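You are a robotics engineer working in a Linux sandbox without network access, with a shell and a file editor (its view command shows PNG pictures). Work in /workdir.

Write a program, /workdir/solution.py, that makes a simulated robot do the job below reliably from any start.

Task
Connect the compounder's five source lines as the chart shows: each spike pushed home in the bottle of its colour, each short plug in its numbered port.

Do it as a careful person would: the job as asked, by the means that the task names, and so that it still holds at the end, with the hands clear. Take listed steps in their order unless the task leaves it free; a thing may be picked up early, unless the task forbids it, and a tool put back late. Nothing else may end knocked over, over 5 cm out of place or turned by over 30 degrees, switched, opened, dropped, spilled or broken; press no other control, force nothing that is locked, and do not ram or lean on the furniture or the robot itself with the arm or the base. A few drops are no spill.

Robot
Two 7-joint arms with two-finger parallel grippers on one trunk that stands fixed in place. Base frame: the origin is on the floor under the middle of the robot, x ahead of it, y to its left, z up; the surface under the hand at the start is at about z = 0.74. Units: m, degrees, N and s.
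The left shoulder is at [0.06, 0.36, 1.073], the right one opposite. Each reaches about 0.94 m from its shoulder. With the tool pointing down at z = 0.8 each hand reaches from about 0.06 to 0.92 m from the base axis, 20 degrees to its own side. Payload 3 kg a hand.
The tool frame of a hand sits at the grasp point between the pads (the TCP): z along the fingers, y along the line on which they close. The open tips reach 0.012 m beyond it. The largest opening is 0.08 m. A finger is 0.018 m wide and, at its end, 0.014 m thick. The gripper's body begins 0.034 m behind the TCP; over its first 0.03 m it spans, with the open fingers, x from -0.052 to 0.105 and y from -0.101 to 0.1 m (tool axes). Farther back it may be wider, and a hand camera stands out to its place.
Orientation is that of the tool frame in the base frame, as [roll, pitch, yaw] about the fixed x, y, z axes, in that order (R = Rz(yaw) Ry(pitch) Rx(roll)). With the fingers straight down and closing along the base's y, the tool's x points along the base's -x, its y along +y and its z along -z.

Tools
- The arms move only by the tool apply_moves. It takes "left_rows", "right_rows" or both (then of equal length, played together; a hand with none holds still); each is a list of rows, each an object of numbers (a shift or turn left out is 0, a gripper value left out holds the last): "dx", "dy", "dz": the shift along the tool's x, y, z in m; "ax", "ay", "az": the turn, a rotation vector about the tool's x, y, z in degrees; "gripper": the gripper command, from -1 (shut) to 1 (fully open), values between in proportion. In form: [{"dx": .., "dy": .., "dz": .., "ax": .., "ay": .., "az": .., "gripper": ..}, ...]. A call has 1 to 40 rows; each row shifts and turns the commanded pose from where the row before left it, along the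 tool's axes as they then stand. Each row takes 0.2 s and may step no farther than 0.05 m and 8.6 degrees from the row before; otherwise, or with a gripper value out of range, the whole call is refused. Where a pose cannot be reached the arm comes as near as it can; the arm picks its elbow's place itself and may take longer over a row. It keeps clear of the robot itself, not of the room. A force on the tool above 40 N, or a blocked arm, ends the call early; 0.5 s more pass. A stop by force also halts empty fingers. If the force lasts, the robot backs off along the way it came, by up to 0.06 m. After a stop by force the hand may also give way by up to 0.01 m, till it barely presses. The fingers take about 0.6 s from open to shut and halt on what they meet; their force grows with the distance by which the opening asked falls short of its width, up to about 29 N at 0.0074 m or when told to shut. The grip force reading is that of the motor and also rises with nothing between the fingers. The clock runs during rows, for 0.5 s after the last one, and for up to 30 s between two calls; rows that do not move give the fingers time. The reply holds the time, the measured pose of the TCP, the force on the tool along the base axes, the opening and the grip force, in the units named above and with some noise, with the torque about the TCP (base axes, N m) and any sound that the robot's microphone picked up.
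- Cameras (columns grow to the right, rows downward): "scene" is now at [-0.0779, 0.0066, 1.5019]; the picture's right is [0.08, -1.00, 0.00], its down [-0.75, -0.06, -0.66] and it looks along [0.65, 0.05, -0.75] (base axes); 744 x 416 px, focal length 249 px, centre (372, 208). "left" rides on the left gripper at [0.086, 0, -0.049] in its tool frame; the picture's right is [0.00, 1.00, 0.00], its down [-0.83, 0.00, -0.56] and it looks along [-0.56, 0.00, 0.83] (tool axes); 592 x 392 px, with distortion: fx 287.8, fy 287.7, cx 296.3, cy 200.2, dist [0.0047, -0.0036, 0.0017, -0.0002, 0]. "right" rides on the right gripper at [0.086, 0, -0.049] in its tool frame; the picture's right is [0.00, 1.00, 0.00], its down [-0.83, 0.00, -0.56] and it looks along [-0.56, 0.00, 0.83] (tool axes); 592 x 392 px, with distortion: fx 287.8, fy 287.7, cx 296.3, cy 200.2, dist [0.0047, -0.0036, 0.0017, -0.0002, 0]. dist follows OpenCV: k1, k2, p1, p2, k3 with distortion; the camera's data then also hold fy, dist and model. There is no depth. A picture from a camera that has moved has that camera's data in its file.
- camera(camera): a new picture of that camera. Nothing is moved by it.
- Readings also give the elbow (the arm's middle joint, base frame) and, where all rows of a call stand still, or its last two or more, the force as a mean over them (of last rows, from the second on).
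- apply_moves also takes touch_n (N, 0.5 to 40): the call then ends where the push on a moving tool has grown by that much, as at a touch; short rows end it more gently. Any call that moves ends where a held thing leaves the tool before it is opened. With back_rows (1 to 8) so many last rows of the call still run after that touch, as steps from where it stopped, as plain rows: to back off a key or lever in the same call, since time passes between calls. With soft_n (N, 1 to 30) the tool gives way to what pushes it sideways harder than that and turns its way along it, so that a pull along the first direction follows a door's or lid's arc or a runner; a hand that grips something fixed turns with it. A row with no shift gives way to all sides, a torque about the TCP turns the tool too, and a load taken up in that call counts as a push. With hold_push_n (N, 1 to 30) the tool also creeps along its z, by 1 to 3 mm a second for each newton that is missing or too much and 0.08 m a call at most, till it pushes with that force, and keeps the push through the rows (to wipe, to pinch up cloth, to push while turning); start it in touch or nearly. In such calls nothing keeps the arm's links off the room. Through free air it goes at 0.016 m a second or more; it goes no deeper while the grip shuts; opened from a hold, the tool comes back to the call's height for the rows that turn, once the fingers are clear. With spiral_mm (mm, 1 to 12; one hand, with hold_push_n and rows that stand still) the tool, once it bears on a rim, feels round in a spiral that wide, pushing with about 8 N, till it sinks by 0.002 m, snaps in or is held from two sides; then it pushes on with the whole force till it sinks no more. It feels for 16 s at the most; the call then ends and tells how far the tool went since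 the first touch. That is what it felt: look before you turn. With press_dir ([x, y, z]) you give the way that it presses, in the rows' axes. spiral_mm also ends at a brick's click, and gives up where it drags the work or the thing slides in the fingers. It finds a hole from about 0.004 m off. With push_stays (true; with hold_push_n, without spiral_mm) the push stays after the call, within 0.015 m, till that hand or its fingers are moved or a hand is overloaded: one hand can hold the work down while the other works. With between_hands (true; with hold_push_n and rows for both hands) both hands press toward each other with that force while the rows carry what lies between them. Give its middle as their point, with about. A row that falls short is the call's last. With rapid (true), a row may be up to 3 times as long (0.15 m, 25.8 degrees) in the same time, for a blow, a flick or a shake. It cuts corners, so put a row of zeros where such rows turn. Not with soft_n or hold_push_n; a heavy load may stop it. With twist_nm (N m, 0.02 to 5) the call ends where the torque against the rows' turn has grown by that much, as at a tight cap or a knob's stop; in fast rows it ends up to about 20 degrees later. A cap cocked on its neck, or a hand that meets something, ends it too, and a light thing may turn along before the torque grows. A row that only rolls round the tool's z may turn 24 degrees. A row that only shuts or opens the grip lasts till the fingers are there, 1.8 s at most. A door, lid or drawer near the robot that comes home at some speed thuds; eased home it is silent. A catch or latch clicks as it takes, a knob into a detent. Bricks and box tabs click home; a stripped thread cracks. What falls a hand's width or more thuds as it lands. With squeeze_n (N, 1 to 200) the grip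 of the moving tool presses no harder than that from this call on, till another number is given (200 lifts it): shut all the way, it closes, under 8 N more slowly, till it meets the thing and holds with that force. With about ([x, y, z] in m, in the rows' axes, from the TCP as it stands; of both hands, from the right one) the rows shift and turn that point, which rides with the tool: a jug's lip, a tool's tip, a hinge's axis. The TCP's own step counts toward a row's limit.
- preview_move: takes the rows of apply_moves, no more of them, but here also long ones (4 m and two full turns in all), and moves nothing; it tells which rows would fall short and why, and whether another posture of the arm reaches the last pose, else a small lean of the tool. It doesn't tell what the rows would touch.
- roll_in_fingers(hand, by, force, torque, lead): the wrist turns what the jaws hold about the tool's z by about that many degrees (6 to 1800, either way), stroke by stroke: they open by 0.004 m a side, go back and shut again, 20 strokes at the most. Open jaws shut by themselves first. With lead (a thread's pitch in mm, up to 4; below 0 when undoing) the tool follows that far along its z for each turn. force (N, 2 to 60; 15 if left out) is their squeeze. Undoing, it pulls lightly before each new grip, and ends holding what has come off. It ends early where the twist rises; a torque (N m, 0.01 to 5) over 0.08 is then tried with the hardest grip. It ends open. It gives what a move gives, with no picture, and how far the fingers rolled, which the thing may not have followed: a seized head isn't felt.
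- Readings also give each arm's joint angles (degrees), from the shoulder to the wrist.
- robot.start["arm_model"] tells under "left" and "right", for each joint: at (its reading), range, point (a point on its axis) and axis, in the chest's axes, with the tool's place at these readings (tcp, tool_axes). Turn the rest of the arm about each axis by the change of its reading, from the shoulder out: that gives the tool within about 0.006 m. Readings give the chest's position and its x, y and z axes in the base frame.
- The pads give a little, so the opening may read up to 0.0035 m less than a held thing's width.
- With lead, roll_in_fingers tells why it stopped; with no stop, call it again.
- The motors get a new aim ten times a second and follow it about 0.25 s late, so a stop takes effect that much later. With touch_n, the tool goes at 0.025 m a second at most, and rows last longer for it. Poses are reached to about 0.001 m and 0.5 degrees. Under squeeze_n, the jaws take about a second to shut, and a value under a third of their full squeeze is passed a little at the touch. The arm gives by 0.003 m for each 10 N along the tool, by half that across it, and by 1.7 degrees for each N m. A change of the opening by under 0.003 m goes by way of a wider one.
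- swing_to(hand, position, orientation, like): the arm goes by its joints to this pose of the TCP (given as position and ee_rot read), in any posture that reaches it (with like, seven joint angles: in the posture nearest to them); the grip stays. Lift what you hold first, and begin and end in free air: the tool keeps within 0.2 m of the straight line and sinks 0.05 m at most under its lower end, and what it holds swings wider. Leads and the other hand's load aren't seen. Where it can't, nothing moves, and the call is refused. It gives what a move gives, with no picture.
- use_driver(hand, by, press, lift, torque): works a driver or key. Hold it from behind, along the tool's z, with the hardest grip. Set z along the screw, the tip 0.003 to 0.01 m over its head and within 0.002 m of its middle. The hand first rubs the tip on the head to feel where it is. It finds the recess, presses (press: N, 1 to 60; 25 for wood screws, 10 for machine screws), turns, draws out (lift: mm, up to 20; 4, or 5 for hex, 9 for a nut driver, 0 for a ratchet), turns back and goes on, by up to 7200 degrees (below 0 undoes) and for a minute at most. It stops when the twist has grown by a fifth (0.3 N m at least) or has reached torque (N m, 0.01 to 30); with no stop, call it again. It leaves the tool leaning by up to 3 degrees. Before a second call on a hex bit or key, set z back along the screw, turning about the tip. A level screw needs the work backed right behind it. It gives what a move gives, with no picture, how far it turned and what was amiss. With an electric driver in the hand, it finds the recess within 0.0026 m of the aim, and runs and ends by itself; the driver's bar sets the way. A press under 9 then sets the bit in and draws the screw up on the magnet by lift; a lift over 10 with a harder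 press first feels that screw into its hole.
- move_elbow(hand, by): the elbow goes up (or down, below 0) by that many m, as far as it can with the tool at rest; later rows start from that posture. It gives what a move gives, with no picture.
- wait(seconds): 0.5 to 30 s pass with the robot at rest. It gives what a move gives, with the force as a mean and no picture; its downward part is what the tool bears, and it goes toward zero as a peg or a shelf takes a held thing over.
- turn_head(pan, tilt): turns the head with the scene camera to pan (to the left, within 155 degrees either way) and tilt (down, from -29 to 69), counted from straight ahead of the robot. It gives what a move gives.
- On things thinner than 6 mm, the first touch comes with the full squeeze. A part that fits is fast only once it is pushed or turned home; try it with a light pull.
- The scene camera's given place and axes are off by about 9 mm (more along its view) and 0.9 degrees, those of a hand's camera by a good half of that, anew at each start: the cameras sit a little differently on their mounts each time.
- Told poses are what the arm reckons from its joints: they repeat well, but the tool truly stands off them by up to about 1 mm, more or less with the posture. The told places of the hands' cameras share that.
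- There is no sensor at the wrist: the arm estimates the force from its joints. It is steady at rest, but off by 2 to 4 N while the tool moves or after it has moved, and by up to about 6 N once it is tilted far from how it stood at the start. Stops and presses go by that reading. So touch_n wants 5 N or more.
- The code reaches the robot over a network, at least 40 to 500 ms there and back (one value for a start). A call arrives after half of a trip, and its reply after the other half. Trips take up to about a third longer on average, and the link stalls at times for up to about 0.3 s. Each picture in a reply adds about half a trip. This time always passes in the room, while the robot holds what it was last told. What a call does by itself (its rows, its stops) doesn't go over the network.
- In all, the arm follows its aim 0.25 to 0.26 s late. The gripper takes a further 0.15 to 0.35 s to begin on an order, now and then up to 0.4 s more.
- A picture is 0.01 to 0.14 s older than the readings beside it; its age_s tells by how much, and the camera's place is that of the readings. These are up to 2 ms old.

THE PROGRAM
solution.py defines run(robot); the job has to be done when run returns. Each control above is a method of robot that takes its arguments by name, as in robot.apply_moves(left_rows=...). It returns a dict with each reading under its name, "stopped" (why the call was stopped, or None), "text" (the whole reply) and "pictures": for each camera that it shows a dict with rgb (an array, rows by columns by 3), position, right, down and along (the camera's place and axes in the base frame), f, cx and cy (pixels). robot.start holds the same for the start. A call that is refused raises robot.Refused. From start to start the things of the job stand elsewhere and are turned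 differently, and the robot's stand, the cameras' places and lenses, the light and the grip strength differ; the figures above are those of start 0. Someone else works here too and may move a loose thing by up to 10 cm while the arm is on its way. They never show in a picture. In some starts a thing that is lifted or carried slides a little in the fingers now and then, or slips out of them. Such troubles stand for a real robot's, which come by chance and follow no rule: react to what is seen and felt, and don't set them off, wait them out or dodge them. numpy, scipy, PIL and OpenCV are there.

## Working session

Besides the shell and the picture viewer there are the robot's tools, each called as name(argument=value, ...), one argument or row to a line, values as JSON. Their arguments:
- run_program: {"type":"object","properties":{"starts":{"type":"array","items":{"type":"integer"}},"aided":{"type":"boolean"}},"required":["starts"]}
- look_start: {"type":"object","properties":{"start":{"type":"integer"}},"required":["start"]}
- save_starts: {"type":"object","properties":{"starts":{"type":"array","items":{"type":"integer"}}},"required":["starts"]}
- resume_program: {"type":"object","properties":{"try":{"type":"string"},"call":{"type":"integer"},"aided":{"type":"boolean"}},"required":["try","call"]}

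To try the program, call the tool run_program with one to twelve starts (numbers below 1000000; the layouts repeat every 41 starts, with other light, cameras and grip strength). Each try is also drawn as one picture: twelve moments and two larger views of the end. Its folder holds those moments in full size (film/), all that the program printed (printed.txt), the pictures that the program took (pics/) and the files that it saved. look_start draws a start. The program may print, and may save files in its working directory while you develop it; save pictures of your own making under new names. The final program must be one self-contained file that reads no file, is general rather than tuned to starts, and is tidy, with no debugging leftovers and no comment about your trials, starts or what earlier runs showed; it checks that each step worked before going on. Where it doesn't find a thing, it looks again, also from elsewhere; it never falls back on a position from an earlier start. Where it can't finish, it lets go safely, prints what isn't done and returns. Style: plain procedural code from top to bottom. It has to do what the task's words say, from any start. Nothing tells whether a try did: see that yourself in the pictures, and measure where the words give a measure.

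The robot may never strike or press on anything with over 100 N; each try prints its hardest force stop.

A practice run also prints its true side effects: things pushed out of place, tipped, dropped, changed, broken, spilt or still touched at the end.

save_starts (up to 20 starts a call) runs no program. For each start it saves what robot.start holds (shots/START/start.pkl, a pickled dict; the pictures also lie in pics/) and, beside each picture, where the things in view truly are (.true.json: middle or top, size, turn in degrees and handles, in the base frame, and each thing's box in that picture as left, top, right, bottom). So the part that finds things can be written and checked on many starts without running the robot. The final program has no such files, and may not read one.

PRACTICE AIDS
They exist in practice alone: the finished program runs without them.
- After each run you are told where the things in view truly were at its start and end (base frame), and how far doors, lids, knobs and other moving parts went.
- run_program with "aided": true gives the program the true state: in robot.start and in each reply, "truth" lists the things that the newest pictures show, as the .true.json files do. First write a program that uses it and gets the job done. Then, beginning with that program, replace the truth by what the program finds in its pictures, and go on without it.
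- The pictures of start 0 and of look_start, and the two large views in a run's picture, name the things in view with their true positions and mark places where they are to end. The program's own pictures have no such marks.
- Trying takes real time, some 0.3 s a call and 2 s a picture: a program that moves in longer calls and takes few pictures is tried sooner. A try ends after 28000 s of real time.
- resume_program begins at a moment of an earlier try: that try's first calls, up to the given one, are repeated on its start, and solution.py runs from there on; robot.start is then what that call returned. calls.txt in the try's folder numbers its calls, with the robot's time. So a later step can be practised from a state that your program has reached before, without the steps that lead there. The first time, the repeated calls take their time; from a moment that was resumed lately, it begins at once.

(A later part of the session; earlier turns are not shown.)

View /workdir/v/a.png

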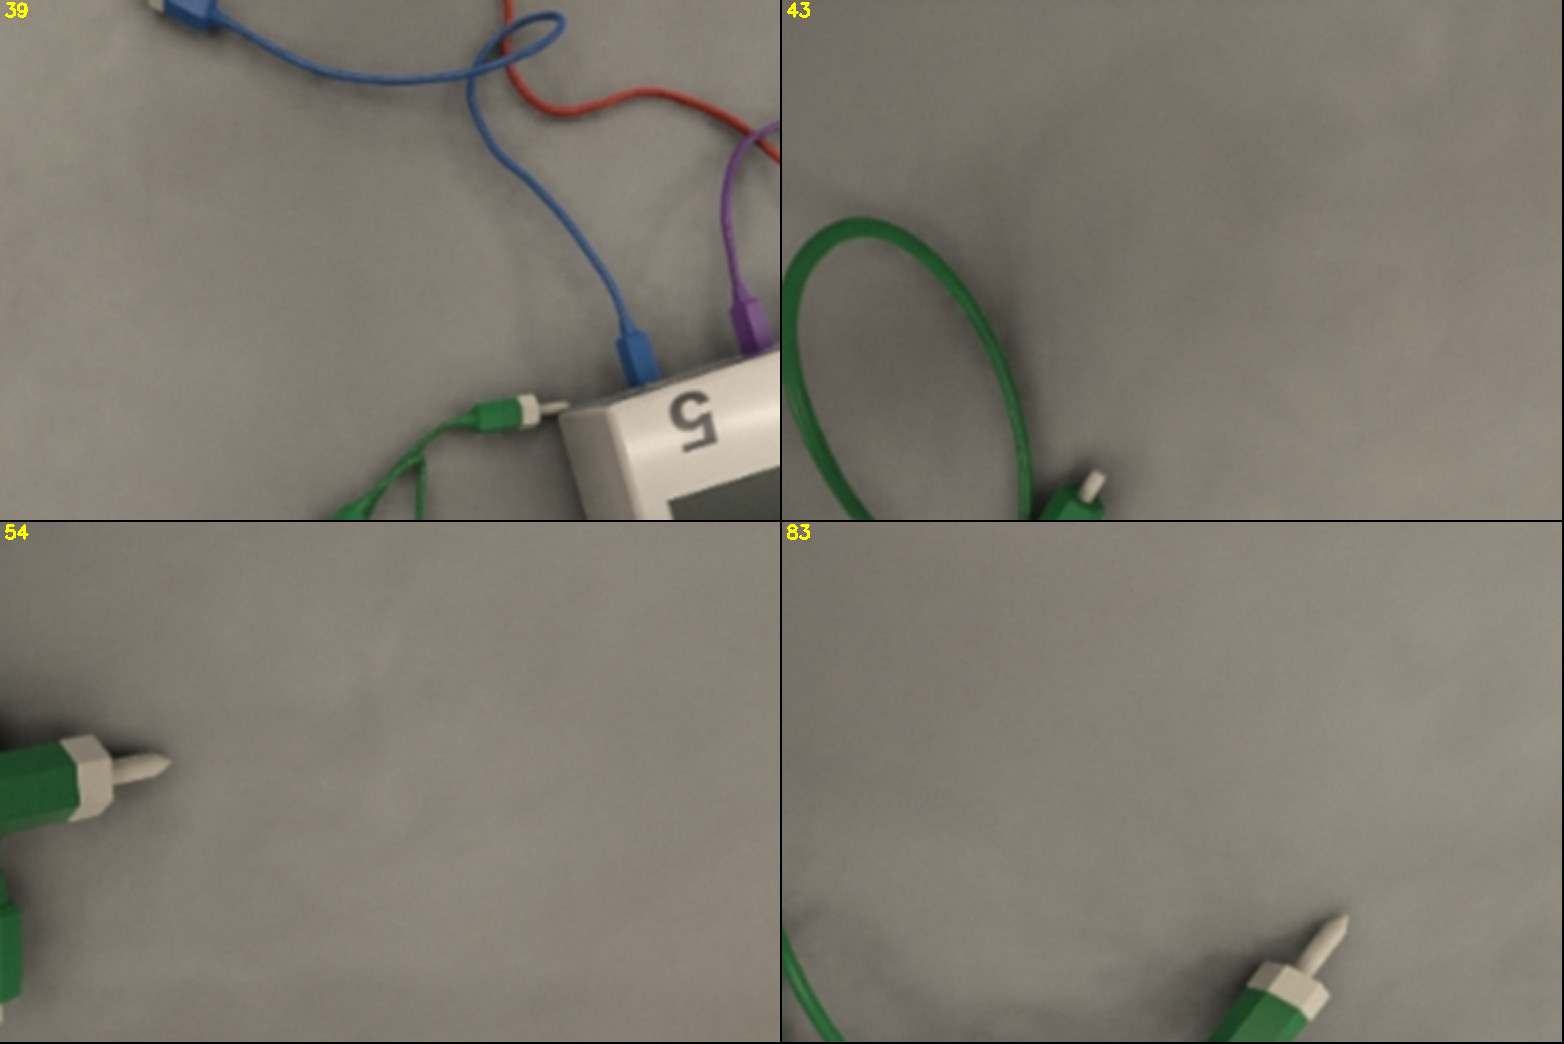

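```bash
cd /workdir; wc -l src/*; cat src/a_base.py src/b_arm.py
```

```text
  152 src/a_base.py
  234 src/b_arm.py
  320 src/c_unit.py
  229 src/d_map.py
  343 src/e_plan.py
  355 src/f_work.py
  149 src/z_main.py
 1782 total
"""Connect the compounder's five source lines as its chart shows.

The program finds the compounder, reads the chart and the bottle caps, and
calibrates both hand cameras on the ports. It seats all plugs first, laying
each spike end out on the free table, and then seats the spikes.
"""
import warnings
from contextlib import suppress

import cv2
import numpy as np
from scipy import ndimage
from scipy.optimize import least_squares
from scipy.sparse.csgraph import dijkstra, minimum_spanning_tree
from scipy.spatial import cKDTree
from scipy.spatial.distance import cdist
from scipy.spatial.transform import Rotation

HANDS = ("left", "right")
OTHER = {"left": "right", "right": "left"}
SIDE = {"left": 1, "right": -1}
UP = np.array([0.0, 0.0, 1.0])
TABLE = 0.74
FINGERTIP = 0.012           # how far the tips reach beyond the TCP
BACK = 0.78                 # from this x on stand the leaning charts
BOX_DROP = 0.042            # how far the box on a hand's body is from the TCP, away from the camera

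# Heights of the TCP.
GRASP_Z = TABLE + FINGERTIP + 0.002
LOOK_Z = TABLE + 0.125      # for the last look before a grasp
HOVER_Z = TABLE + 0.22      # clears the bottles
TRAVEL_Z = TABLE + 0.32     # clears everything on the table
CARRY_Z = TABLE + 0.48      # a line that is held by its plug hangs free
PORT_VIEW = 0.06            # how far above a port's height the hand stops to look at it

# Joint angles, about, of an arm in front of the compounder with its fingers level and down.
LEVEL_POSTURE = np.array([60.0, 60.0, -40.0, 95.0, -125.0, 43.0, 0.0])
DOWN_POSTURE = np.array([20.0, 0.0, 10.0, 120.0, 0.0, 50.0, 30.0])

# The compounder, measured from the middle of its front face.
PITCH = 0.057
PORT_Z = TABLE + 0.031
HOUSING_Z = TABLE + 0.062
CAP_Z = TABLE + 0.126
BOTTLE_DEPTH = 0.124
HOUSING_DEPTH = 0.09
UNIT_DEPTH = 0.16
UNIT_HALF_WIDTH = 0.15
SLOTS = np.arange(2, -3, -1) * PITCH        # ports and bottles, from left to right
PRINT_CELL = 0.00075        # of the view of the housing's top

# The lines. A connector's place is the middle of its coloured body.
LINE = 0.5
BODY = 0.027
CHAMFER = 0.0015            # of the body's edges
BROW = {"plug": 0.0055, "spike": 0.005}     # how far the edge of the body's front face is from its axis
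CAP_TO_BODY = 0.0227        # from a cap's lower rim up to the coloured body of a spike that is home
FLANK = 0.0225              # how long the shaded side of a spike's body looks
AXIS_Z = {"plug": TABLE + 0.0065, "spike": TABLE + 0.0075}
WIDTH = {"plug": 0.015, "spike": 0.017}
TIP = {"plug": 0.0215, "spike": 0.0395}     # how far the pin's tip is ahead of the place
HOME = {"plug": 0.0124, "spike": 0.019}     # how far the place is from the face or the cap when home
GRIP_BACK = {"plug": 0.003, "spike": 0.0}   # how far behind the place the fingers hold it
HELD_WIDTH = {"plug": (0.0095, 0.0165), "spike": (0.0115, 0.0185), "cable": (0.001, 0.009), "line": (0.001, 0.05)}
PUSH = {"plug": 18.0, "spike": 22.0}
HUES = {"red": 30.0, "yellow": 75.0, "green": 162.0, "blue": 247.0, "purple": 310.0}

# The map of the table: rows run along x, columns along y.
CELL = 0.002
MAP_ORIGIN = np.array([0.1, -0.9])
MAP_SHAPE = (500, 900)

state = {}


class Setback(Exception):
    """A step did not work out; the caller tidies up and tries again."""


# ---------------------------------------------------------------- geometry

def toward(yaw):
    """Level unit vector(s) for heading(s) in degrees."""
    angle = np.radians(yaw)
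    return np.stack([np.cos(angle), np.sin(angle), np.zeros_like(angle)], -1)


def bearing(vector):
    return np.degrees(np.arctan2(vector[..., 1], vector[..., 0]))


def at_height(point, z):
    return np.asarray(point) * [1.0, 1.0, 0.0] + np.asarray(z)[..., None] * UP


def level_distance(first, second):
    return np.linalg.norm((first - second)[..., :2], axis=-1)


def angle_between(first, second):
    return np.abs((first - second + 180.0) % 360.0 - 180.0)


def tool(yaw, tilt=0.0):
    """Tool axes with the fingers down, leaning by tilt toward yaw, and the camera trailing."""
    angles = np.stack(np.broadcast_arrays(yaw, 180.0 - np.asarray(tilt)), -1)
    return Rotation.from_euler("ZY", angles, degrees=True).as_matrix()


def level_tool(yaw):
    """Tool axes with the fingers level toward yaw and the camera on top."""
    return tool(yaw + 180.0, -90.0)


def in_base(frame, ahead, left, z):
    """Point(s) so far ahead and to the left of a frame on the table, which is (x, y, yaw)."""
    x, y, yaw = frame
    cos, sin = np.cos(np.radians(yaw)), np.sin(np.radians(yaw))
    return np.stack(np.broadcast_arrays(x + ahead * cos - left * sin, y + ahead * sin + left * cos, z), -1)


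def in_frame(frame, points):
    """How far points lie ahead and to the left of a frame on the table."""
    x, y, yaw = frame
    cos, sin = np.cos(np.radians(yaw)), np.sin(np.radians(yaw))
    dx, dy = points[..., 0] - x, points[..., 1] - y
    return dx * cos + dy * sin, dy * cos - dx * sin


def frames(points, yaws):
    """A column of frames, to be used with a row of offsets or points."""
    return points[:, :1], points[:, 1:2], yaws[:, None]


def on_unit(depth, side, z):
    """Point(s) so far behind the compounder's face and to the left of its middle."""
    return in_base(state["unit"], depth, side, z)


def gap_to_unit(points):
    depth, side = in_frame(state["unit"], points)
    return np.hypot(np.maximum(np.abs(depth - UNIT_DEPTH / 2) - UNIT_DEPTH / 2, 0.0),
                    np.maximum(np.abs(side) - UNIT_HALF_WIDTH, 0.0))


def port_of(colour, before=0.0):
    return on_unit(-before, SLOTS[state["chart"].index(colour)], PORT_Z)


def cap_of(colour):
    return on_unit(BOTTLE_DEPTH, SLOTS[state["bottles"].index(colour)], CAP_Z)


# ---------------------------------------------------------------- arm model

def forward(hand, angles):
    """TCP, tool axes, joint points and joint axes for each row of joint angles."""
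    model = state["model"][hand]
    turn = np.tile(state["chest_axes"], (len(angles), 1, 1))
    shift = np.tile(state["chest"], (len(angles), 1))
    points, axes = [], []
    for i in range(7):
        axis, point = np.array(model["axis"][i]), np.array(model["point"][i])
        points.append(turn @ point + shift)
        axes.append(turn @ axis)
        joint = Rotation.from_rotvec(np.outer(angles[:, i] - model["at"][i], axis), degrees=True).as_matrix()
        shift = shift + np.einsum("nij,nj->ni", turn, point - joint @ point)
        turn = turn @ joint
    return (turn @ np.array(model["tcp"]) + shift, turn @ np.array(model["tool_axes"]).T,
            np.stack(points, 1), np.stack(axes, 1))


def inverse(hand, position, orientation, seeds):
    """Joint angles near each seed, and their room to the joint limits (below 0: no solution)."""
    low, high = np.array(state["model"][hand]["range"]).T
    angles = np.clip(np.atleast_2d(seeds).astype(float), low, high)
    for _ in range(25):
        tcp, axes, points, joint_axes = forward(hand, angles)
        twist = Rotation.from_matrix(orientation @ axes.transpose(0, 2, 1)).as_rotvec()
        error = np.hstack([position - tcp, 0.3 * twist])
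        jacobian = np.concatenate([np.cross(joint_axes, tcp[:, None] - points), 0.3 * joint_axes], 2)
        damped = jacobian.transpose(0, 2, 1) @ jacobian + 1e-4 * np.eye(6)
        change = (jacobian @ np.linalg.solve(damped, error[..., None]))[..., 0]
        change *= np.minimum(1.0, 0.4 / (np.abs(change).max(1, keepdims=True) + 1e-9))
        angles = np.clip(angles + np.degrees(change), low, high)
    solved = (np.linalg.norm(error, axis=1) < 5e-4) & (points[:, 3, 2] > TABLE + 0.28)
    return angles, np.where(solved, np.minimum(angles - low, high - angles).min(1), -1.0)


def shoulder(hand):
    return state["chest"] + [0.06, 0.36 * SIDE[hand], 0.0]


def shoulder_bearing(hand, position):
    return bearing(position - shoulder(hand))


def wrist_turn(hand, position, yaw):
    """Reading of the last joint, about, for a hand that points down with this heading."""
    turn = SIDE[hand] * (yaw - shoulder_bearing(hand, position))
    return (turn + 225.0) % 360.0 - 225.0


def downward_posture(hand, positions, yaws, tilt=0.0):
    """Elbow-up joint angles for downward poses, and their room to the joint limits."""
    positions = np.atleast_2d(positions)
    yaws = np.broadcast_to(yaws, len(positions))
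    seeds = np.tile([0.0, 20.0, 0.0, 100.0, 0.0, 55.0, 0.0], (len(positions), 1))
    seeds[:, 0] = -SIDE[hand] * shoulder_bearing(hand, positions)
    seeds[:, 6] = wrist_turn(hand, positions, yaws)
    return inverse(hand, positions, tool(yaws, tilt), seeds)


def within_reach(hand, positions, yaws, spare=0.0, spare_turn=0.0):
    """Whether a hand that points down reaches poses with ease, clear of the other arm, and with so much to spare."""
    stretch = np.hypot(level_distance(positions, shoulder(hand)) - 0.088, positions[..., 2] + 0.207 - shoulder(hand)[2])
    return ((np.abs(stretch - 0.494) < 0.222 - spare)
            & (level_distance(positions, shoulder(OTHER[hand])) > 0.26 + spare)
            & (np.abs(wrist_turn(hand, positions, yaws) + 45.0) < 154.0 - spare_turn))


# ---------------------------------------------------------------- moving

def listen(reply):
    state["sounds"] += [line for line in reply.get("text", "").splitlines() if line.startswith("heard")]


def keep(reply):
    """Note a reply's readings and sounds."""
    state["reading"] = reply
    listen(reply)
    return reply


def heard(word, since):
    return any(word in line for line in state["sounds"][since:])


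def pose(hand):
    reading = state["reading"]
    return (np.array(reading[hand + "_position"]),
            Rotation.from_euler("xyz", reading[hand + "_ee_rot"], degrees=True).as_matrix())


def heading(hand):
    """The way in which a connector points that a downward hand holds."""
    return bearing(pose(hand)[1][:, 1]) - 90.0


def opening(hand):
    return state["reading"][hand + "_opening"]


def joints(hand):
    return np.array(state["reading"][hand + "_joint angles"])


def send(hand, rows, **options):
    return keep(state["robot"].apply_moves(**{hand + "_rows": rows}, **options))


def gripper_value(width):
    return float(np.clip(width / 0.04 - 1.0, -1.0, 1.0))


def grip(hand, width):
    """Open or close the fingers. True if nothing stopped the hand."""
    return not send(hand, [{"gripper": gripper_value(width)}])["stopped"]


def follow(hand, positions, orientations, width=None, **options):
    """Go through these poses, a row each. True if nothing stopped the hand."""
    position, orientation = pose(hand)
    rows = []
    for next_position, next_orientation in zip(positions, orientations):
        shift = orientation.T @ (next_position - position)
        turn = Rotation.from_matrix(orientation.T @ next_orientation).as_rotvec(degrees=True)
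        rows.append(dict(zip(("dx", "dy", "dz", "ax", "ay", "az"), map(float, (*shift, *turn)))))
        position, orientation = next_position, next_orientation
    if width is not None:
        rows[0]["gripper"] = gripper_value(width)
    return not any(send(hand, rows[i:i + 40], **options)["stopped"] for i in range(0, len(rows), 40))


def slide(hand, goal, orientation=None, step=0.02, width=None, **options):
    """Go straight to a pose by the shortest turn. True if nothing stopped the hand."""
    position, now = pose(hand)
    turn = np.zeros(3) if orientation is None else Rotation.from_matrix(now.T @ orientation).as_rotvec()
    count = int(max(np.linalg.norm(goal - position) / step, np.degrees(np.linalg.norm(turn)) / 7.0)) + 1
    shares = np.arange(1, count + 1)[:, None] / count
    return follow(hand, position + shares * (goal - position),
                  now @ Rotation.from_rotvec(shares * turn).as_matrix(), width, **options)


def check_arrival(hand, unstopped, goal, tolerance=0.012):
    if not unstopped:
        raise Setback(f"the {hand} hand was stopped on its way")
    if np.linalg.norm(pose(hand)[0] - goal) > tolerance:
        raise Setback(f"the {hand} hand fell short of its goal")


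def move(hand, goal, orientation=None, step=0.02, width=None):
    check_arrival(hand, slide(hand, goal, orientation, step, width), goal)


def travel(hand, points, yaws, tilt=0.0, step=0.045, ramp=1, width=None):
    """Take a downward hand through points with these headings, turning the way that the wrist has room for.

    The speed builds up and dies down over ramp rows, which keeps a hanging line from swinging.
    """
    position, now = pose(hand)
    yaw_now = heading(hand)
    tilt_now = np.degrees(np.arctan2(now[:, 2] @ toward(yaw_now), -now[2, 2]))
    roll = Rotation.from_matrix(tool(yaw_now, tilt_now).T @ now).as_rotvec()
    path = np.vstack([position, points])
    expected = (SIDE[hand] * np.diff(np.r_[joints(hand)[6], wrist_turn(hand, path[1:], yaws)])
                + np.diff(shoulder_bearing(hand, path)))
    swings = expected + (np.diff(np.r_[yaw_now, yaws]) - expected + 180.0) % 360.0 - 180.0
    lean = np.hypot(tilt - tilt_now, np.degrees(np.linalg.norm(roll))) / len(swings)
    rows = np.maximum(np.linalg.norm(np.diff(path, axis=0), axis=1) / step, np.hypot(swings, lean) / 7.0) + 1e-6
    count = int(rows.sum()) + 1
    shares = np.cumsum(np.convolve(np.ones(count), np.ones(ramp))) / (count * ramp)
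    marks = np.r_[0.0, np.cumsum(rows)] / rows.sum()
    x, y, z, swing, share = (np.interp(shares, marks, values) for values in
                             (*path.T, np.r_[0.0, np.cumsum(swings)], np.linspace(0.0, 1.0, len(path))))
    orientations = (tool(yaw_now + swing, tilt_now + share * (tilt - tilt_now))
                    @ Rotation.from_rotvec(np.outer(1.0 - share, roll)).as_matrix())
    check_arrival(hand, follow(hand, np.stack([x, y, z], 1), orientations, width), path[-1])


def fly(hand, goal, yaw, **options):
    travel(hand, goal[None], np.array([yaw]), **options)


def rise(hand, z, step=0.04):
    """Go straight up to a height, as far as the arm reaches."""
    position = pose(hand)[0]
    if position[2] < z - 0.005:
        slide(hand, at_height(position, z), step=step)


def change_posture(hand, goal, orientation, angles, stages=1):
    """Swing the arm to a pose in the given posture; more stages keep the TCP nearer the straight line."""
    start, start_angles = pose(hand)[0], joints(hand)
    for share in np.arange(1, stages + 1) / stages:
        position = start + share * (goal - start)
        like = start_angles + share * (angles - start_angles)
        axes = orientation if share == 1 else forward(hand, like[None])[1][0]
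        like = inverse(hand, position, axes, like)[0][0]
        with warnings.catch_warnings():
            warnings.simplefilter("ignore")         # a level hand is a gimbal lock of these angles
            euler = Rotation.from_matrix(axes).as_euler("xyz", degrees=True)
        reply = keep(state["robot"].swing_to(hand=hand, position=position.tolist(),
                                             orientation=euler.tolist(), like=like.tolist()))
        check_arrival(hand, not reply["stopped"], position)


def elbow_drift(hand):
    """How far the upper arm has rolled; it wanders as the rows go by."""
    return abs(joints(hand)[2])


def lift_elbow(hand, stages=2):
    """Bring the elbow back above a hand that points down, if it has wandered and the robot's body leaves room."""
    if elbow_drift(hand) > 30.0:
        position, yaw = pose(hand)[0], heading(hand)
        with suppress(state["robot"].Refused):
            change_posture(hand, position, tool(yaw), downward_posture(hand, position, yaw)[0][0], stages)


def park(hand):
    """Put a hand out of the way at its own side."""
    place = np.array([0.44, 0.74 * SIDE[hand], TRAVEL_Z + 0.04])
    if np.linalg.norm(pose(hand)[0] - place) > 0.02:
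        rise(hand, TRAVEL_Z)
        fly(hand, place, 30.0 * SIDE[hand])
    lift_elbow(hand, stages=1)


def use(hand):
    """Go on with this hand: park the other, and take the compounder to be where this one measured it."""
    park(OTHER[hand])
    if elbow_drift(hand) > 60.0:
        park(hand)
    state["hand"] = hand
    state["unit"] = state["units"].get(hand, state["unit"])
```

```bash
cd /workdir; cat src/c_unit.py
```

```text
# ---------------------------------------------------------------- pictures

def take(camera):
    """A new picture, with its colours balanced on its greys."""
    reply = state["robot"].camera(camera=camera)
    listen(reply)
    return balanced(dict(reply["pictures"][camera], camera=camera))


def balanced(shot):
    image = np.asarray(shot["rgb"], np.float32)
    pixels = image[::4, ::4].reshape(-1, 3)
    pixels = pixels[pixels.mean(1) > 40.0]
    grey = np.median(pixels, 0)
    for _ in range(2):
        scaled = pixels / grey
        tint = np.ptp(scaled, axis=1) / scaled.mean(1)
        grey = np.median(pixels[tint <= np.median(tint)], 0)
    return dict(shot, image=image / grey)


def camera_pose(shot, mount=None):
    """Place and axes (right, down, along as columns) of the camera, corrected for how it sits on its mount."""
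    mount = state["mount"][shot["camera"]] if mount is None else mount
    axes = np.array([shot["right"], shot["down"], shot["along"]]).T
    return np.array(shot["position"]) + axes @ mount[:3], axes @ Rotation.from_rotvec(mount[3:]).as_matrix()


def project(shot, points, mount=None):
    """Pixels (column, row) of points in the base frame."""
    place, axes = camera_pose(shot, mount)
    local = (points - place) @ axes
    depth = np.maximum(local[..., 2], 1e-3)
    x, y = np.clip(local[..., 0] / depth, -3.0, 3.0), np.clip(local[..., 1] / depth, -3.0, 3.0)
    k1, k2, p1, p2, k3 = shot.get("dist", [0.0] * 5)
    r2 = np.minimum(x * x + y * y, 2.0)
    gain = 1.0 + r2 * (k1 + r2 * (k2 + r2 * k3))
    return np.stack([shot["f"] * (x * gain + 2 * p1 * x * y + p2 * (r2 + 2 * x * x)) + shot["cx"],
                     shot.get("fy", shot["f"]) * (y * gain + p1 * (r2 + 2 * y * y) + 2 * p2 * x * y) + shot["cy"]], -1)


def sample(image, pixels, outside=0.0):
    """Values of an image at an array of pixels (rows by columns by 2)."""
    return cv2.remap(image, pixels.astype(np.float32), None, cv2.INTER_LINEAR,
                     borderMode=cv2.BORDER_CONSTANT, borderValue=(outside,) * 4)


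def chroma(image):
    """Strength and hue (degrees) of the colour of each pixel."""
    red, green, blue = np.moveaxis(image, -1, 0)
    light = image.mean(-1) + 0.15
    a, b = (red - green) * 0.866 / light, ((red + green) / 2 - blue) / light
    return np.hypot(a, b), np.degrees(np.arctan2(b, a))


def colour_maps(image, narrower_than=None):
    """For each colour of the lines, how strongly each pixel has it; on request only in narrow things."""
    strength, hue = chroma(image)
    if narrower_than:
        strength = cv2.morphologyEx(strength, cv2.MORPH_TOPHAT, np.ones((narrower_than,) * 2, np.uint8))
    nearest = np.argmin([angle_between(hue, own) for own in HUES.values()], 0)
    return {colour: np.where(nearest == i, strength, 0.0).astype(np.float32) for i, colour in enumerate(HUES)}


# ---------------------------------------------------------------- compounder and chart

def search_unit(shot, xs, ys, yaws):
    """The pose on this grid where a picture looks most like the compounder, and how much."""
    light = np.log(cv2.GaussianBlur(shot["image"].mean(2), (0, 0), 0.8) + 0.05)
    strength = cv2.GaussianBlur(chroma(shot["image"])[0], (0, 0), 1.5)
    gaps = np.array([-2.45, -1.5, -0.5, 0.5, 1.5, 2.45]) * PITCH
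    x, y = (grid.reshape(-1, 1) for grid in np.meshgrid(xs, ys))
    best = (-np.inf, None)
    for yaw in yaws:
        def at(image, depth, side, z):
            return sample(image, project(shot, in_base((x, y, yaw), depth, side, z)), -1.0)
        face = np.maximum(at(light, 0.0, gaps, PORT_Z - 0.016), at(light, 0.0, gaps, PORT_Z + 0.016))
        dark = face.mean(1)
        top = at(light, 0.014, gaps, HOUSING_Z) - face
        table = at(light, -0.02, gaps, TABLE) - face
        ends = at(light, 0.0, np.array([-1.0, 1.0]) * (UNIT_HALF_WIDTH + 0.03), PORT_Z - 0.016).min(1) - dark
        rings = (at(light, 0.0, SLOTS + 0.006, PORT_Z) + at(light, 0.0, SLOTS - 0.006, PORT_Z)).mean(1) / 2 - dark
        bottles = np.minimum(at(strength, BOTTLE_DEPTH - 0.014, SLOTS, CAP_Z - 0.006), 0.5).mean(1)
        score = (np.minimum(top, 1.5).mean(1) + np.minimum(top.min(1), 1.0) + np.minimum(table, 1.0).mean(1)
                 + np.minimum(ends, 0.7) + 2.0 * np.minimum(rings, 1.0) + 2.0 * bottles)
        i = score.argmax()
        if score[i] > best[0]:
            best = (score[i], np.array([x[i, 0], y[i, 0], yaw]))
    return best


def find_ports(shot, search):
    """Pixels of the ports whose bright rings show within search of their places, by their number in the row."""
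    cell, rim = 0.00025, 0.0115

    def grid(half):
        steps = np.arange(-round(half / cell), round(half / cell) + 1) * cell
        return np.meshgrid(steps, steps)
    radius = np.hypot(*grid(rim))
    ring = cv2.GaussianBlur(((radius > 0.0027) & (radius < 0.01)).astype(np.float32), (0, 0), 2.5)
    across, up = grid(rim + search)
    found = {}
    for number, side in enumerate(SLOTS):
        patch = sample(shot["image"].mean(2), project(shot, on_unit(0.0, side + across, PORT_Z + up)))
        match = cv2.matchTemplate(patch, ring, cv2.TM_CCOEFF_NORMED)
        _, score, _, (i, j) = cv2.minMaxLoc(match)
        if score > 0.75 and 0 < min(i, j) and max(i, j) < len(match) - 1:
            found[number] = project(shot, on_unit(0.0, side + i * cell - search, PORT_Z + j * cell - search))
    return found


def colour_at(shot, colour, points):
    """How strongly a picture shows a colour at an array of points (rows by columns by 3)."""
    return colour_maps(sample(shot["image"], project(shot, points)))[colour]


def shows_seated(shot, colour, kind):
    """Whether a picture from the front shows a connector's body where it is when home."""
    if kind == "plug":
        axis = port_of(colour, np.array([0.003, 0.005, 0.007]))
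    else:
        axis = cap_of(colour) + np.array([[0.013], [0.017], [0.021]]) * UP
    across = np.array([[-0.005], [0.0], [0.005]]) * toward(state["unit"][2] + 90.0)
    return colour_at(shot, colour, axis[:, None] + across).mean() > 0.12


def shows_face(shot):
    """Whether a picture shows the compounder's face where it is thought to be, by a port or a seated plug."""
    plugs = [end for end in state["seated"] if end[1] == "plug"]
    return bool(find_ports(shot, 0.004)) or any(shows_seated(shot, *end) for end in plugs)


def depth_in_hand(shot, colour, kind):
    """How far beyond the TCP a held connector's axis lies, by the front edge of its body; it may have slid."""
    position, orientation = pose(shot["camera"])
    depth, across = np.meshgrid(np.arange(0.0, 0.02, 0.00025), [-0.002, 0.0, 0.002])
    edge = np.broadcast_arrays(CHAMFER - GRIP_BACK[kind] - BODY / 2, across, depth - BROW[kind])
    strength = colour_at(shot, colour, position + np.stack(edge, -1) @ orientation.T).mean(0)
    if strength.max() < 0.06:
        raise Setback(f"the {colour} {kind} does not show in the fingers")
    stretches = ndimage.label(strength > 0.3 * strength.max())[0]
    return depth[0, (stretches == stretches[strength.argmax()]).argmax()]


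def pivot_in_hand(shot, colour, depth):
    """By how many degrees a held spike's tip has swung toward the hand, by where its body's shaded side ends."""
    position, orientation = pose(shot["camera"])
    pivots, across = np.meshgrid(np.arange(-25.0, 45.0, 0.5), np.linspace(-0.002, 0.002, 5))
    along, deeper, _ = np.moveaxis(FLANK * toward(pivots), -1, 0)
    edge = np.stack([CHAMFER - BODY / 2 + along, across, depth - BROW["spike"] + deeper], -1)
    image = sample(shot["image"], project(shot, position + edge @ orientation.T))
    brightening = ndimage.gaussian_filter1d(np.log(image.max(2).mean(0) + 0.02), 3.0, order=1)
    strength = colour_maps(image)[colour].min(0)
    on_body = ndimage.minimum_filter1d(strength, 9) > 0.5 * np.median(strength)
    return pivots[0, (brightening * on_body).argmax()]


def spike_tip_depth(hand, colour):
    """How far beyond the TCP the tip of a held spike lies, if that is still fit to be pushed in."""
    shot = take(hand)
    depth = depth_in_hand(shot, colour, "spike")
    pivot = pivot_in_hand(shot, colour, depth)
    if not -22.0 < pivot < 11.0:
        raise Setback(f"the {colour} spike has turned in the fingers")
    return depth - (TIP["spike"] - BODY / 2) * np.sin(np.radians(max(pivot, 0.0)))


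def flange_gap(shot, colour):
    """How far a spike's flange is above its cap, by the lower rims of the spike's body and of the cap."""
    cap = cap_of(colour)
    front = toward(bearing(camera_pose(shot)[0] - cap) + np.linspace(-45.0, 45.0, 15))[:, None]
    rims = []
    for radius, lowest, highest in ((0.008, 0.004, 0.018), (0.014, -0.019, -0.009)):
        heights = np.arange(lowest, highest, 0.00025)
        strength = colour_at(shot, colour, cap + radius * front + heights[:, None] * UP)
        rims.append(heights[np.median(ndimage.gaussian_filter1d(strength, 3.0, order=1), 0).argmax()])
    return rims[0] - rims[1] - CAP_TO_BODY


def look_at(hand, target, distance, yaw, tilt, width=None):
    """Point a hand's camera at a target from that distance and take a picture."""
    offset, along = state["lens"][hand]
    fly(hand, target - tool(yaw, tilt) @ (distance * along + offset), yaw, tilt=tilt, width=width)
    return take(hand)


def read_chart(shot):
    """Colours of the chart's rows from the top down, which is from port 1 on; None if they aren't clear."""
    cell = 0.002
    x, y, _ = on_unit(0.22, 0.0, 0.0)
    side, z = np.meshgrid(np.arange(0.3, -0.3, -cell), np.arange(TABLE + 0.4, TABLE + 0.04, -cell))
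    maps = colour_maps(sample(shot["image"], project(shot, in_base((x, y, 0.0), 0.0, side, z))))
    labels = {}
    for colour, strength in maps.items():
        block = cv2.GaussianBlur(cv2.blur(np.clip(strength - 0.1, 0.0, 0.3), (55, 13)), (0, 0), 1.5)
        if block.max() < 0.07:
            return None
        labels[colour] = np.array(np.unravel_index(block.argmax(), block.shape)) * cell
    order = sorted(labels, key=lambda colour: labels[colour][0])
    down, across = np.diff([labels[colour] for colour in order], axis=0).T
    stacked = down.min() > 0.6 * down.max() > 0.008 and np.abs(across).max() < 0.03
    return order if stacked else None


def find_unit_and_chart():
    """Roughly place the compounder and read the chart, with the head or else with a hand's camera."""
    def views():
        yield take("scene")
        for pan in (0.0, 12.0, -12.0):
            keep(state["robot"].turn_head(pan=pan, tilt=45.0))
            yield take("scene")
        for hand in HANDS:
            yield look_at(hand, np.array([0.75, 0.05 * SIDE[hand], CAP_Z]), 0.45, 0.0, 20.0)
            park(hand)
    for shot in views():
        score, state["unit"] = search_unit(shot, np.arange(0.4, 0.85, 0.006), np.arange(-0.35, 0.35, 0.006),
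                                           np.arange(-32.0, 33.0, 4.0))
        chart = read_chart(shot) if score > 4.3 else None
        if chart:
            return chart
    raise Setback("the compounder and its chart were not found")


def place_unit(shot):
    """Update the compounder's rough pose from a hand's picture. False if it doesn't show there."""
    unit = state["unit"]
    for span, steps, angle in ((0.1, 67, 6.0), (0.004, 9, 1.5)):
        shifts = np.linspace(-span, span, steps)
        score, unit = search_unit(shot, unit[0] + shifts, unit[1] + shifts, unit[2] + np.linspace(-angle, angle, 7))
    if score > 4.0:
        state["unit"] = unit
    return score > 4.0


def fit_mount(hand, sightings):
    """Fit a camera's mount and the compounder's pose to pictures of the ports; gives the misfit in pixels."""
    def misfit(values):
        errors = [project(shot, in_base(values[6:], 0.0, SLOTS[list(pixels)], PORT_Z), values[:6])
                  - list(pixels.values()) for shot, pixels in sightings if pixels]
        return np.concatenate([np.vstack(errors).ravel(), values[:3] / 0.015, values[3:6] / 0.025])
    fit = least_squares(misfit, np.r_[state["mount"][hand], state["unit"]], loss="soft_l1",
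                        x_scale=[0.001] * 8 + [0.1])
    state["mount"][hand], state["unit"] = fit.x[:6], fit.x[6:]
    return np.sqrt(np.mean(fit.fun ** 2))


def calibrate(hand):
    """Find how a hand's camera sits, and exactly where the compounder is. Gives the pictures taken."""
    use(hand)
    sightings = []
    views = [(0.0, 5.0, 0.28, 0.0), (-40.0, 10.0, 0.21, 0.0), (0.0, 24.0, 0.18, 0.0), (40.0, 10.0, 0.21, 0.0),
             (0.0, 24.0, 0.2, 0.08), (-25.0, 10.0, 0.24, 0.0), (25.0, 10.0, 0.24, 0.0), (0.0, 15.0, 0.22, 0.0)]
    for turn, tilt, distance, aim_above in views:
        shot = look_at(hand, on_unit(0.0, 0.0, PORT_Z + aim_above), distance, state["unit"][2] + turn, tilt)
        pixels = find_ports(shot, 0.018) if sightings or place_unit(shot) else {}
        if len(pixels) >= 3:
            sightings.append((shot, pixels))
            fit_mount(hand, sightings)
        if len(sightings) >= 5:
            sightings = [(shot, find_ports(shot, 0.004)) for shot, _ in sightings]
            if sum(len(pixels) for _, pixels in sightings) >= 15 and fit_mount(hand, sightings) < 1.0:
                state["units"][hand] = state["unit"]
                state["print"][hand] = housing_print(sightings[0][0], state["unit"], 0.0)
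                return [shot for shot, _ in sightings]
    raise Setback(f"the {hand} camera could not be calibrated on the ports")


def housing_print(shot, unit, margin, cell=PRINT_CELL):
    """The dark print on the housing's top, and a margin round it, as seen from above if the compounder stands so."""
    depth, side = ((np.arange(round((span + 2 * margin) / cell)) + 0.5) * cell - margin for span in (0.075, 0.282))
    patch = sample(shot["image"], project(shot, in_base(unit, depth[:, None] + 0.0045, side - 0.141, HOUSING_Z)))
    light = cv2.GaussianBlur(patch.max(2), (0, 0), 0.001 / cell)
    paper = cv2.morphologyEx(light, cv2.MORPH_CLOSE, np.ones((round(0.014 / cell) * 2 + 1,) * 2, np.uint8))
    ink = np.clip(1.0 - light / (paper + 0.01) - 0.1, 0.0, 0.5)
    return np.where((paper > 0.9) & (chroma(patch)[0] < 0.15), ink, 0.0).astype(np.float32)


def match_housing(shot, unit, margin, turns, cell):
    """How well the housing's print fits a picture at best, and the pose near unit at which it does."""
    scale = PRINT_CELL / cell
    known = cv2.resize(state["print"][shot["camera"]], None, fx=scale, fy=scale, interpolation=cv2.INTER_AREA)
    best = (0.0, unit)
    for turn in turns:
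        turned = unit + [0.0, 0.0, turn]
        patch = housing_print(shot, turned, margin, cell)
        patch[::8, ::8] += 0.02         # keeps the score low where there is no print at all
        _, score, _, (i, j) = cv2.minMaxLoc(cv2.matchTemplate(patch, known, cv2.TM_CCOEFF_NORMED))
        if score > best[0]:
            best = (score, in_base(turned, j * cell - margin, i * cell - margin, turned[2]))
    return best


def find_housing(shot):
    """The compounder's pose by the print on its top; None if a picture doesn't show all of that."""
    fine = (0.006, np.linspace(-2.0, 2.0, 9), PRINT_CELL)
    score, unit = match_housing(shot, state["unit"], *fine)
    if score < 0.75:
        rough = match_housing(shot, state["unit"], 0.12, np.arange(-30.0, 31.0, 2.5), 0.003)[1]
        score, unit = max((score, unit), match_housing(shot, rough, *fine), key=lambda match: match[0])
    corners = project(shot, in_base(unit, *np.meshgrid([0.01, 0.07], SLOTS[[0, -1]]), HOUSING_Z))
    return unit if score > 0.55 and np.all((corners > 0) & (corners < shot["image"].shape[1::-1])) else None


def front_view(hand, distance=0.3, turn=0.0):
    """A picture that shows the ports, the housing's top and the caps."""
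    return look_at(hand, on_unit(0.07, 0.0, HOUSING_Z + 0.02), distance, state["unit"][2] + turn, 10.0)


def read_bottles(shots):
    """Colours of the bottles from left to right, by their caps and labels."""
    side = SLOTS[:, None] + np.tile([-0.006, 0.0, 0.006], 2)
    points = on_unit(BOTTLE_DEPTH - np.repeat([0.013, 0.021], 3), side, CAP_Z - np.repeat([0.005, 0.04], 3))
    votes = sum(np.array([strength.sum(1) for strength in colour_maps(sample(shot["image"], project(shot, points)))
                         .values()]) for shot in shots)
    bottles = [list(HUES)[i] for i in votes.argmax(0)]
    if len(set(bottles)) < len(HUES):
        raise Setback("the bottles' colours could not be told apart")
    return bottles
```

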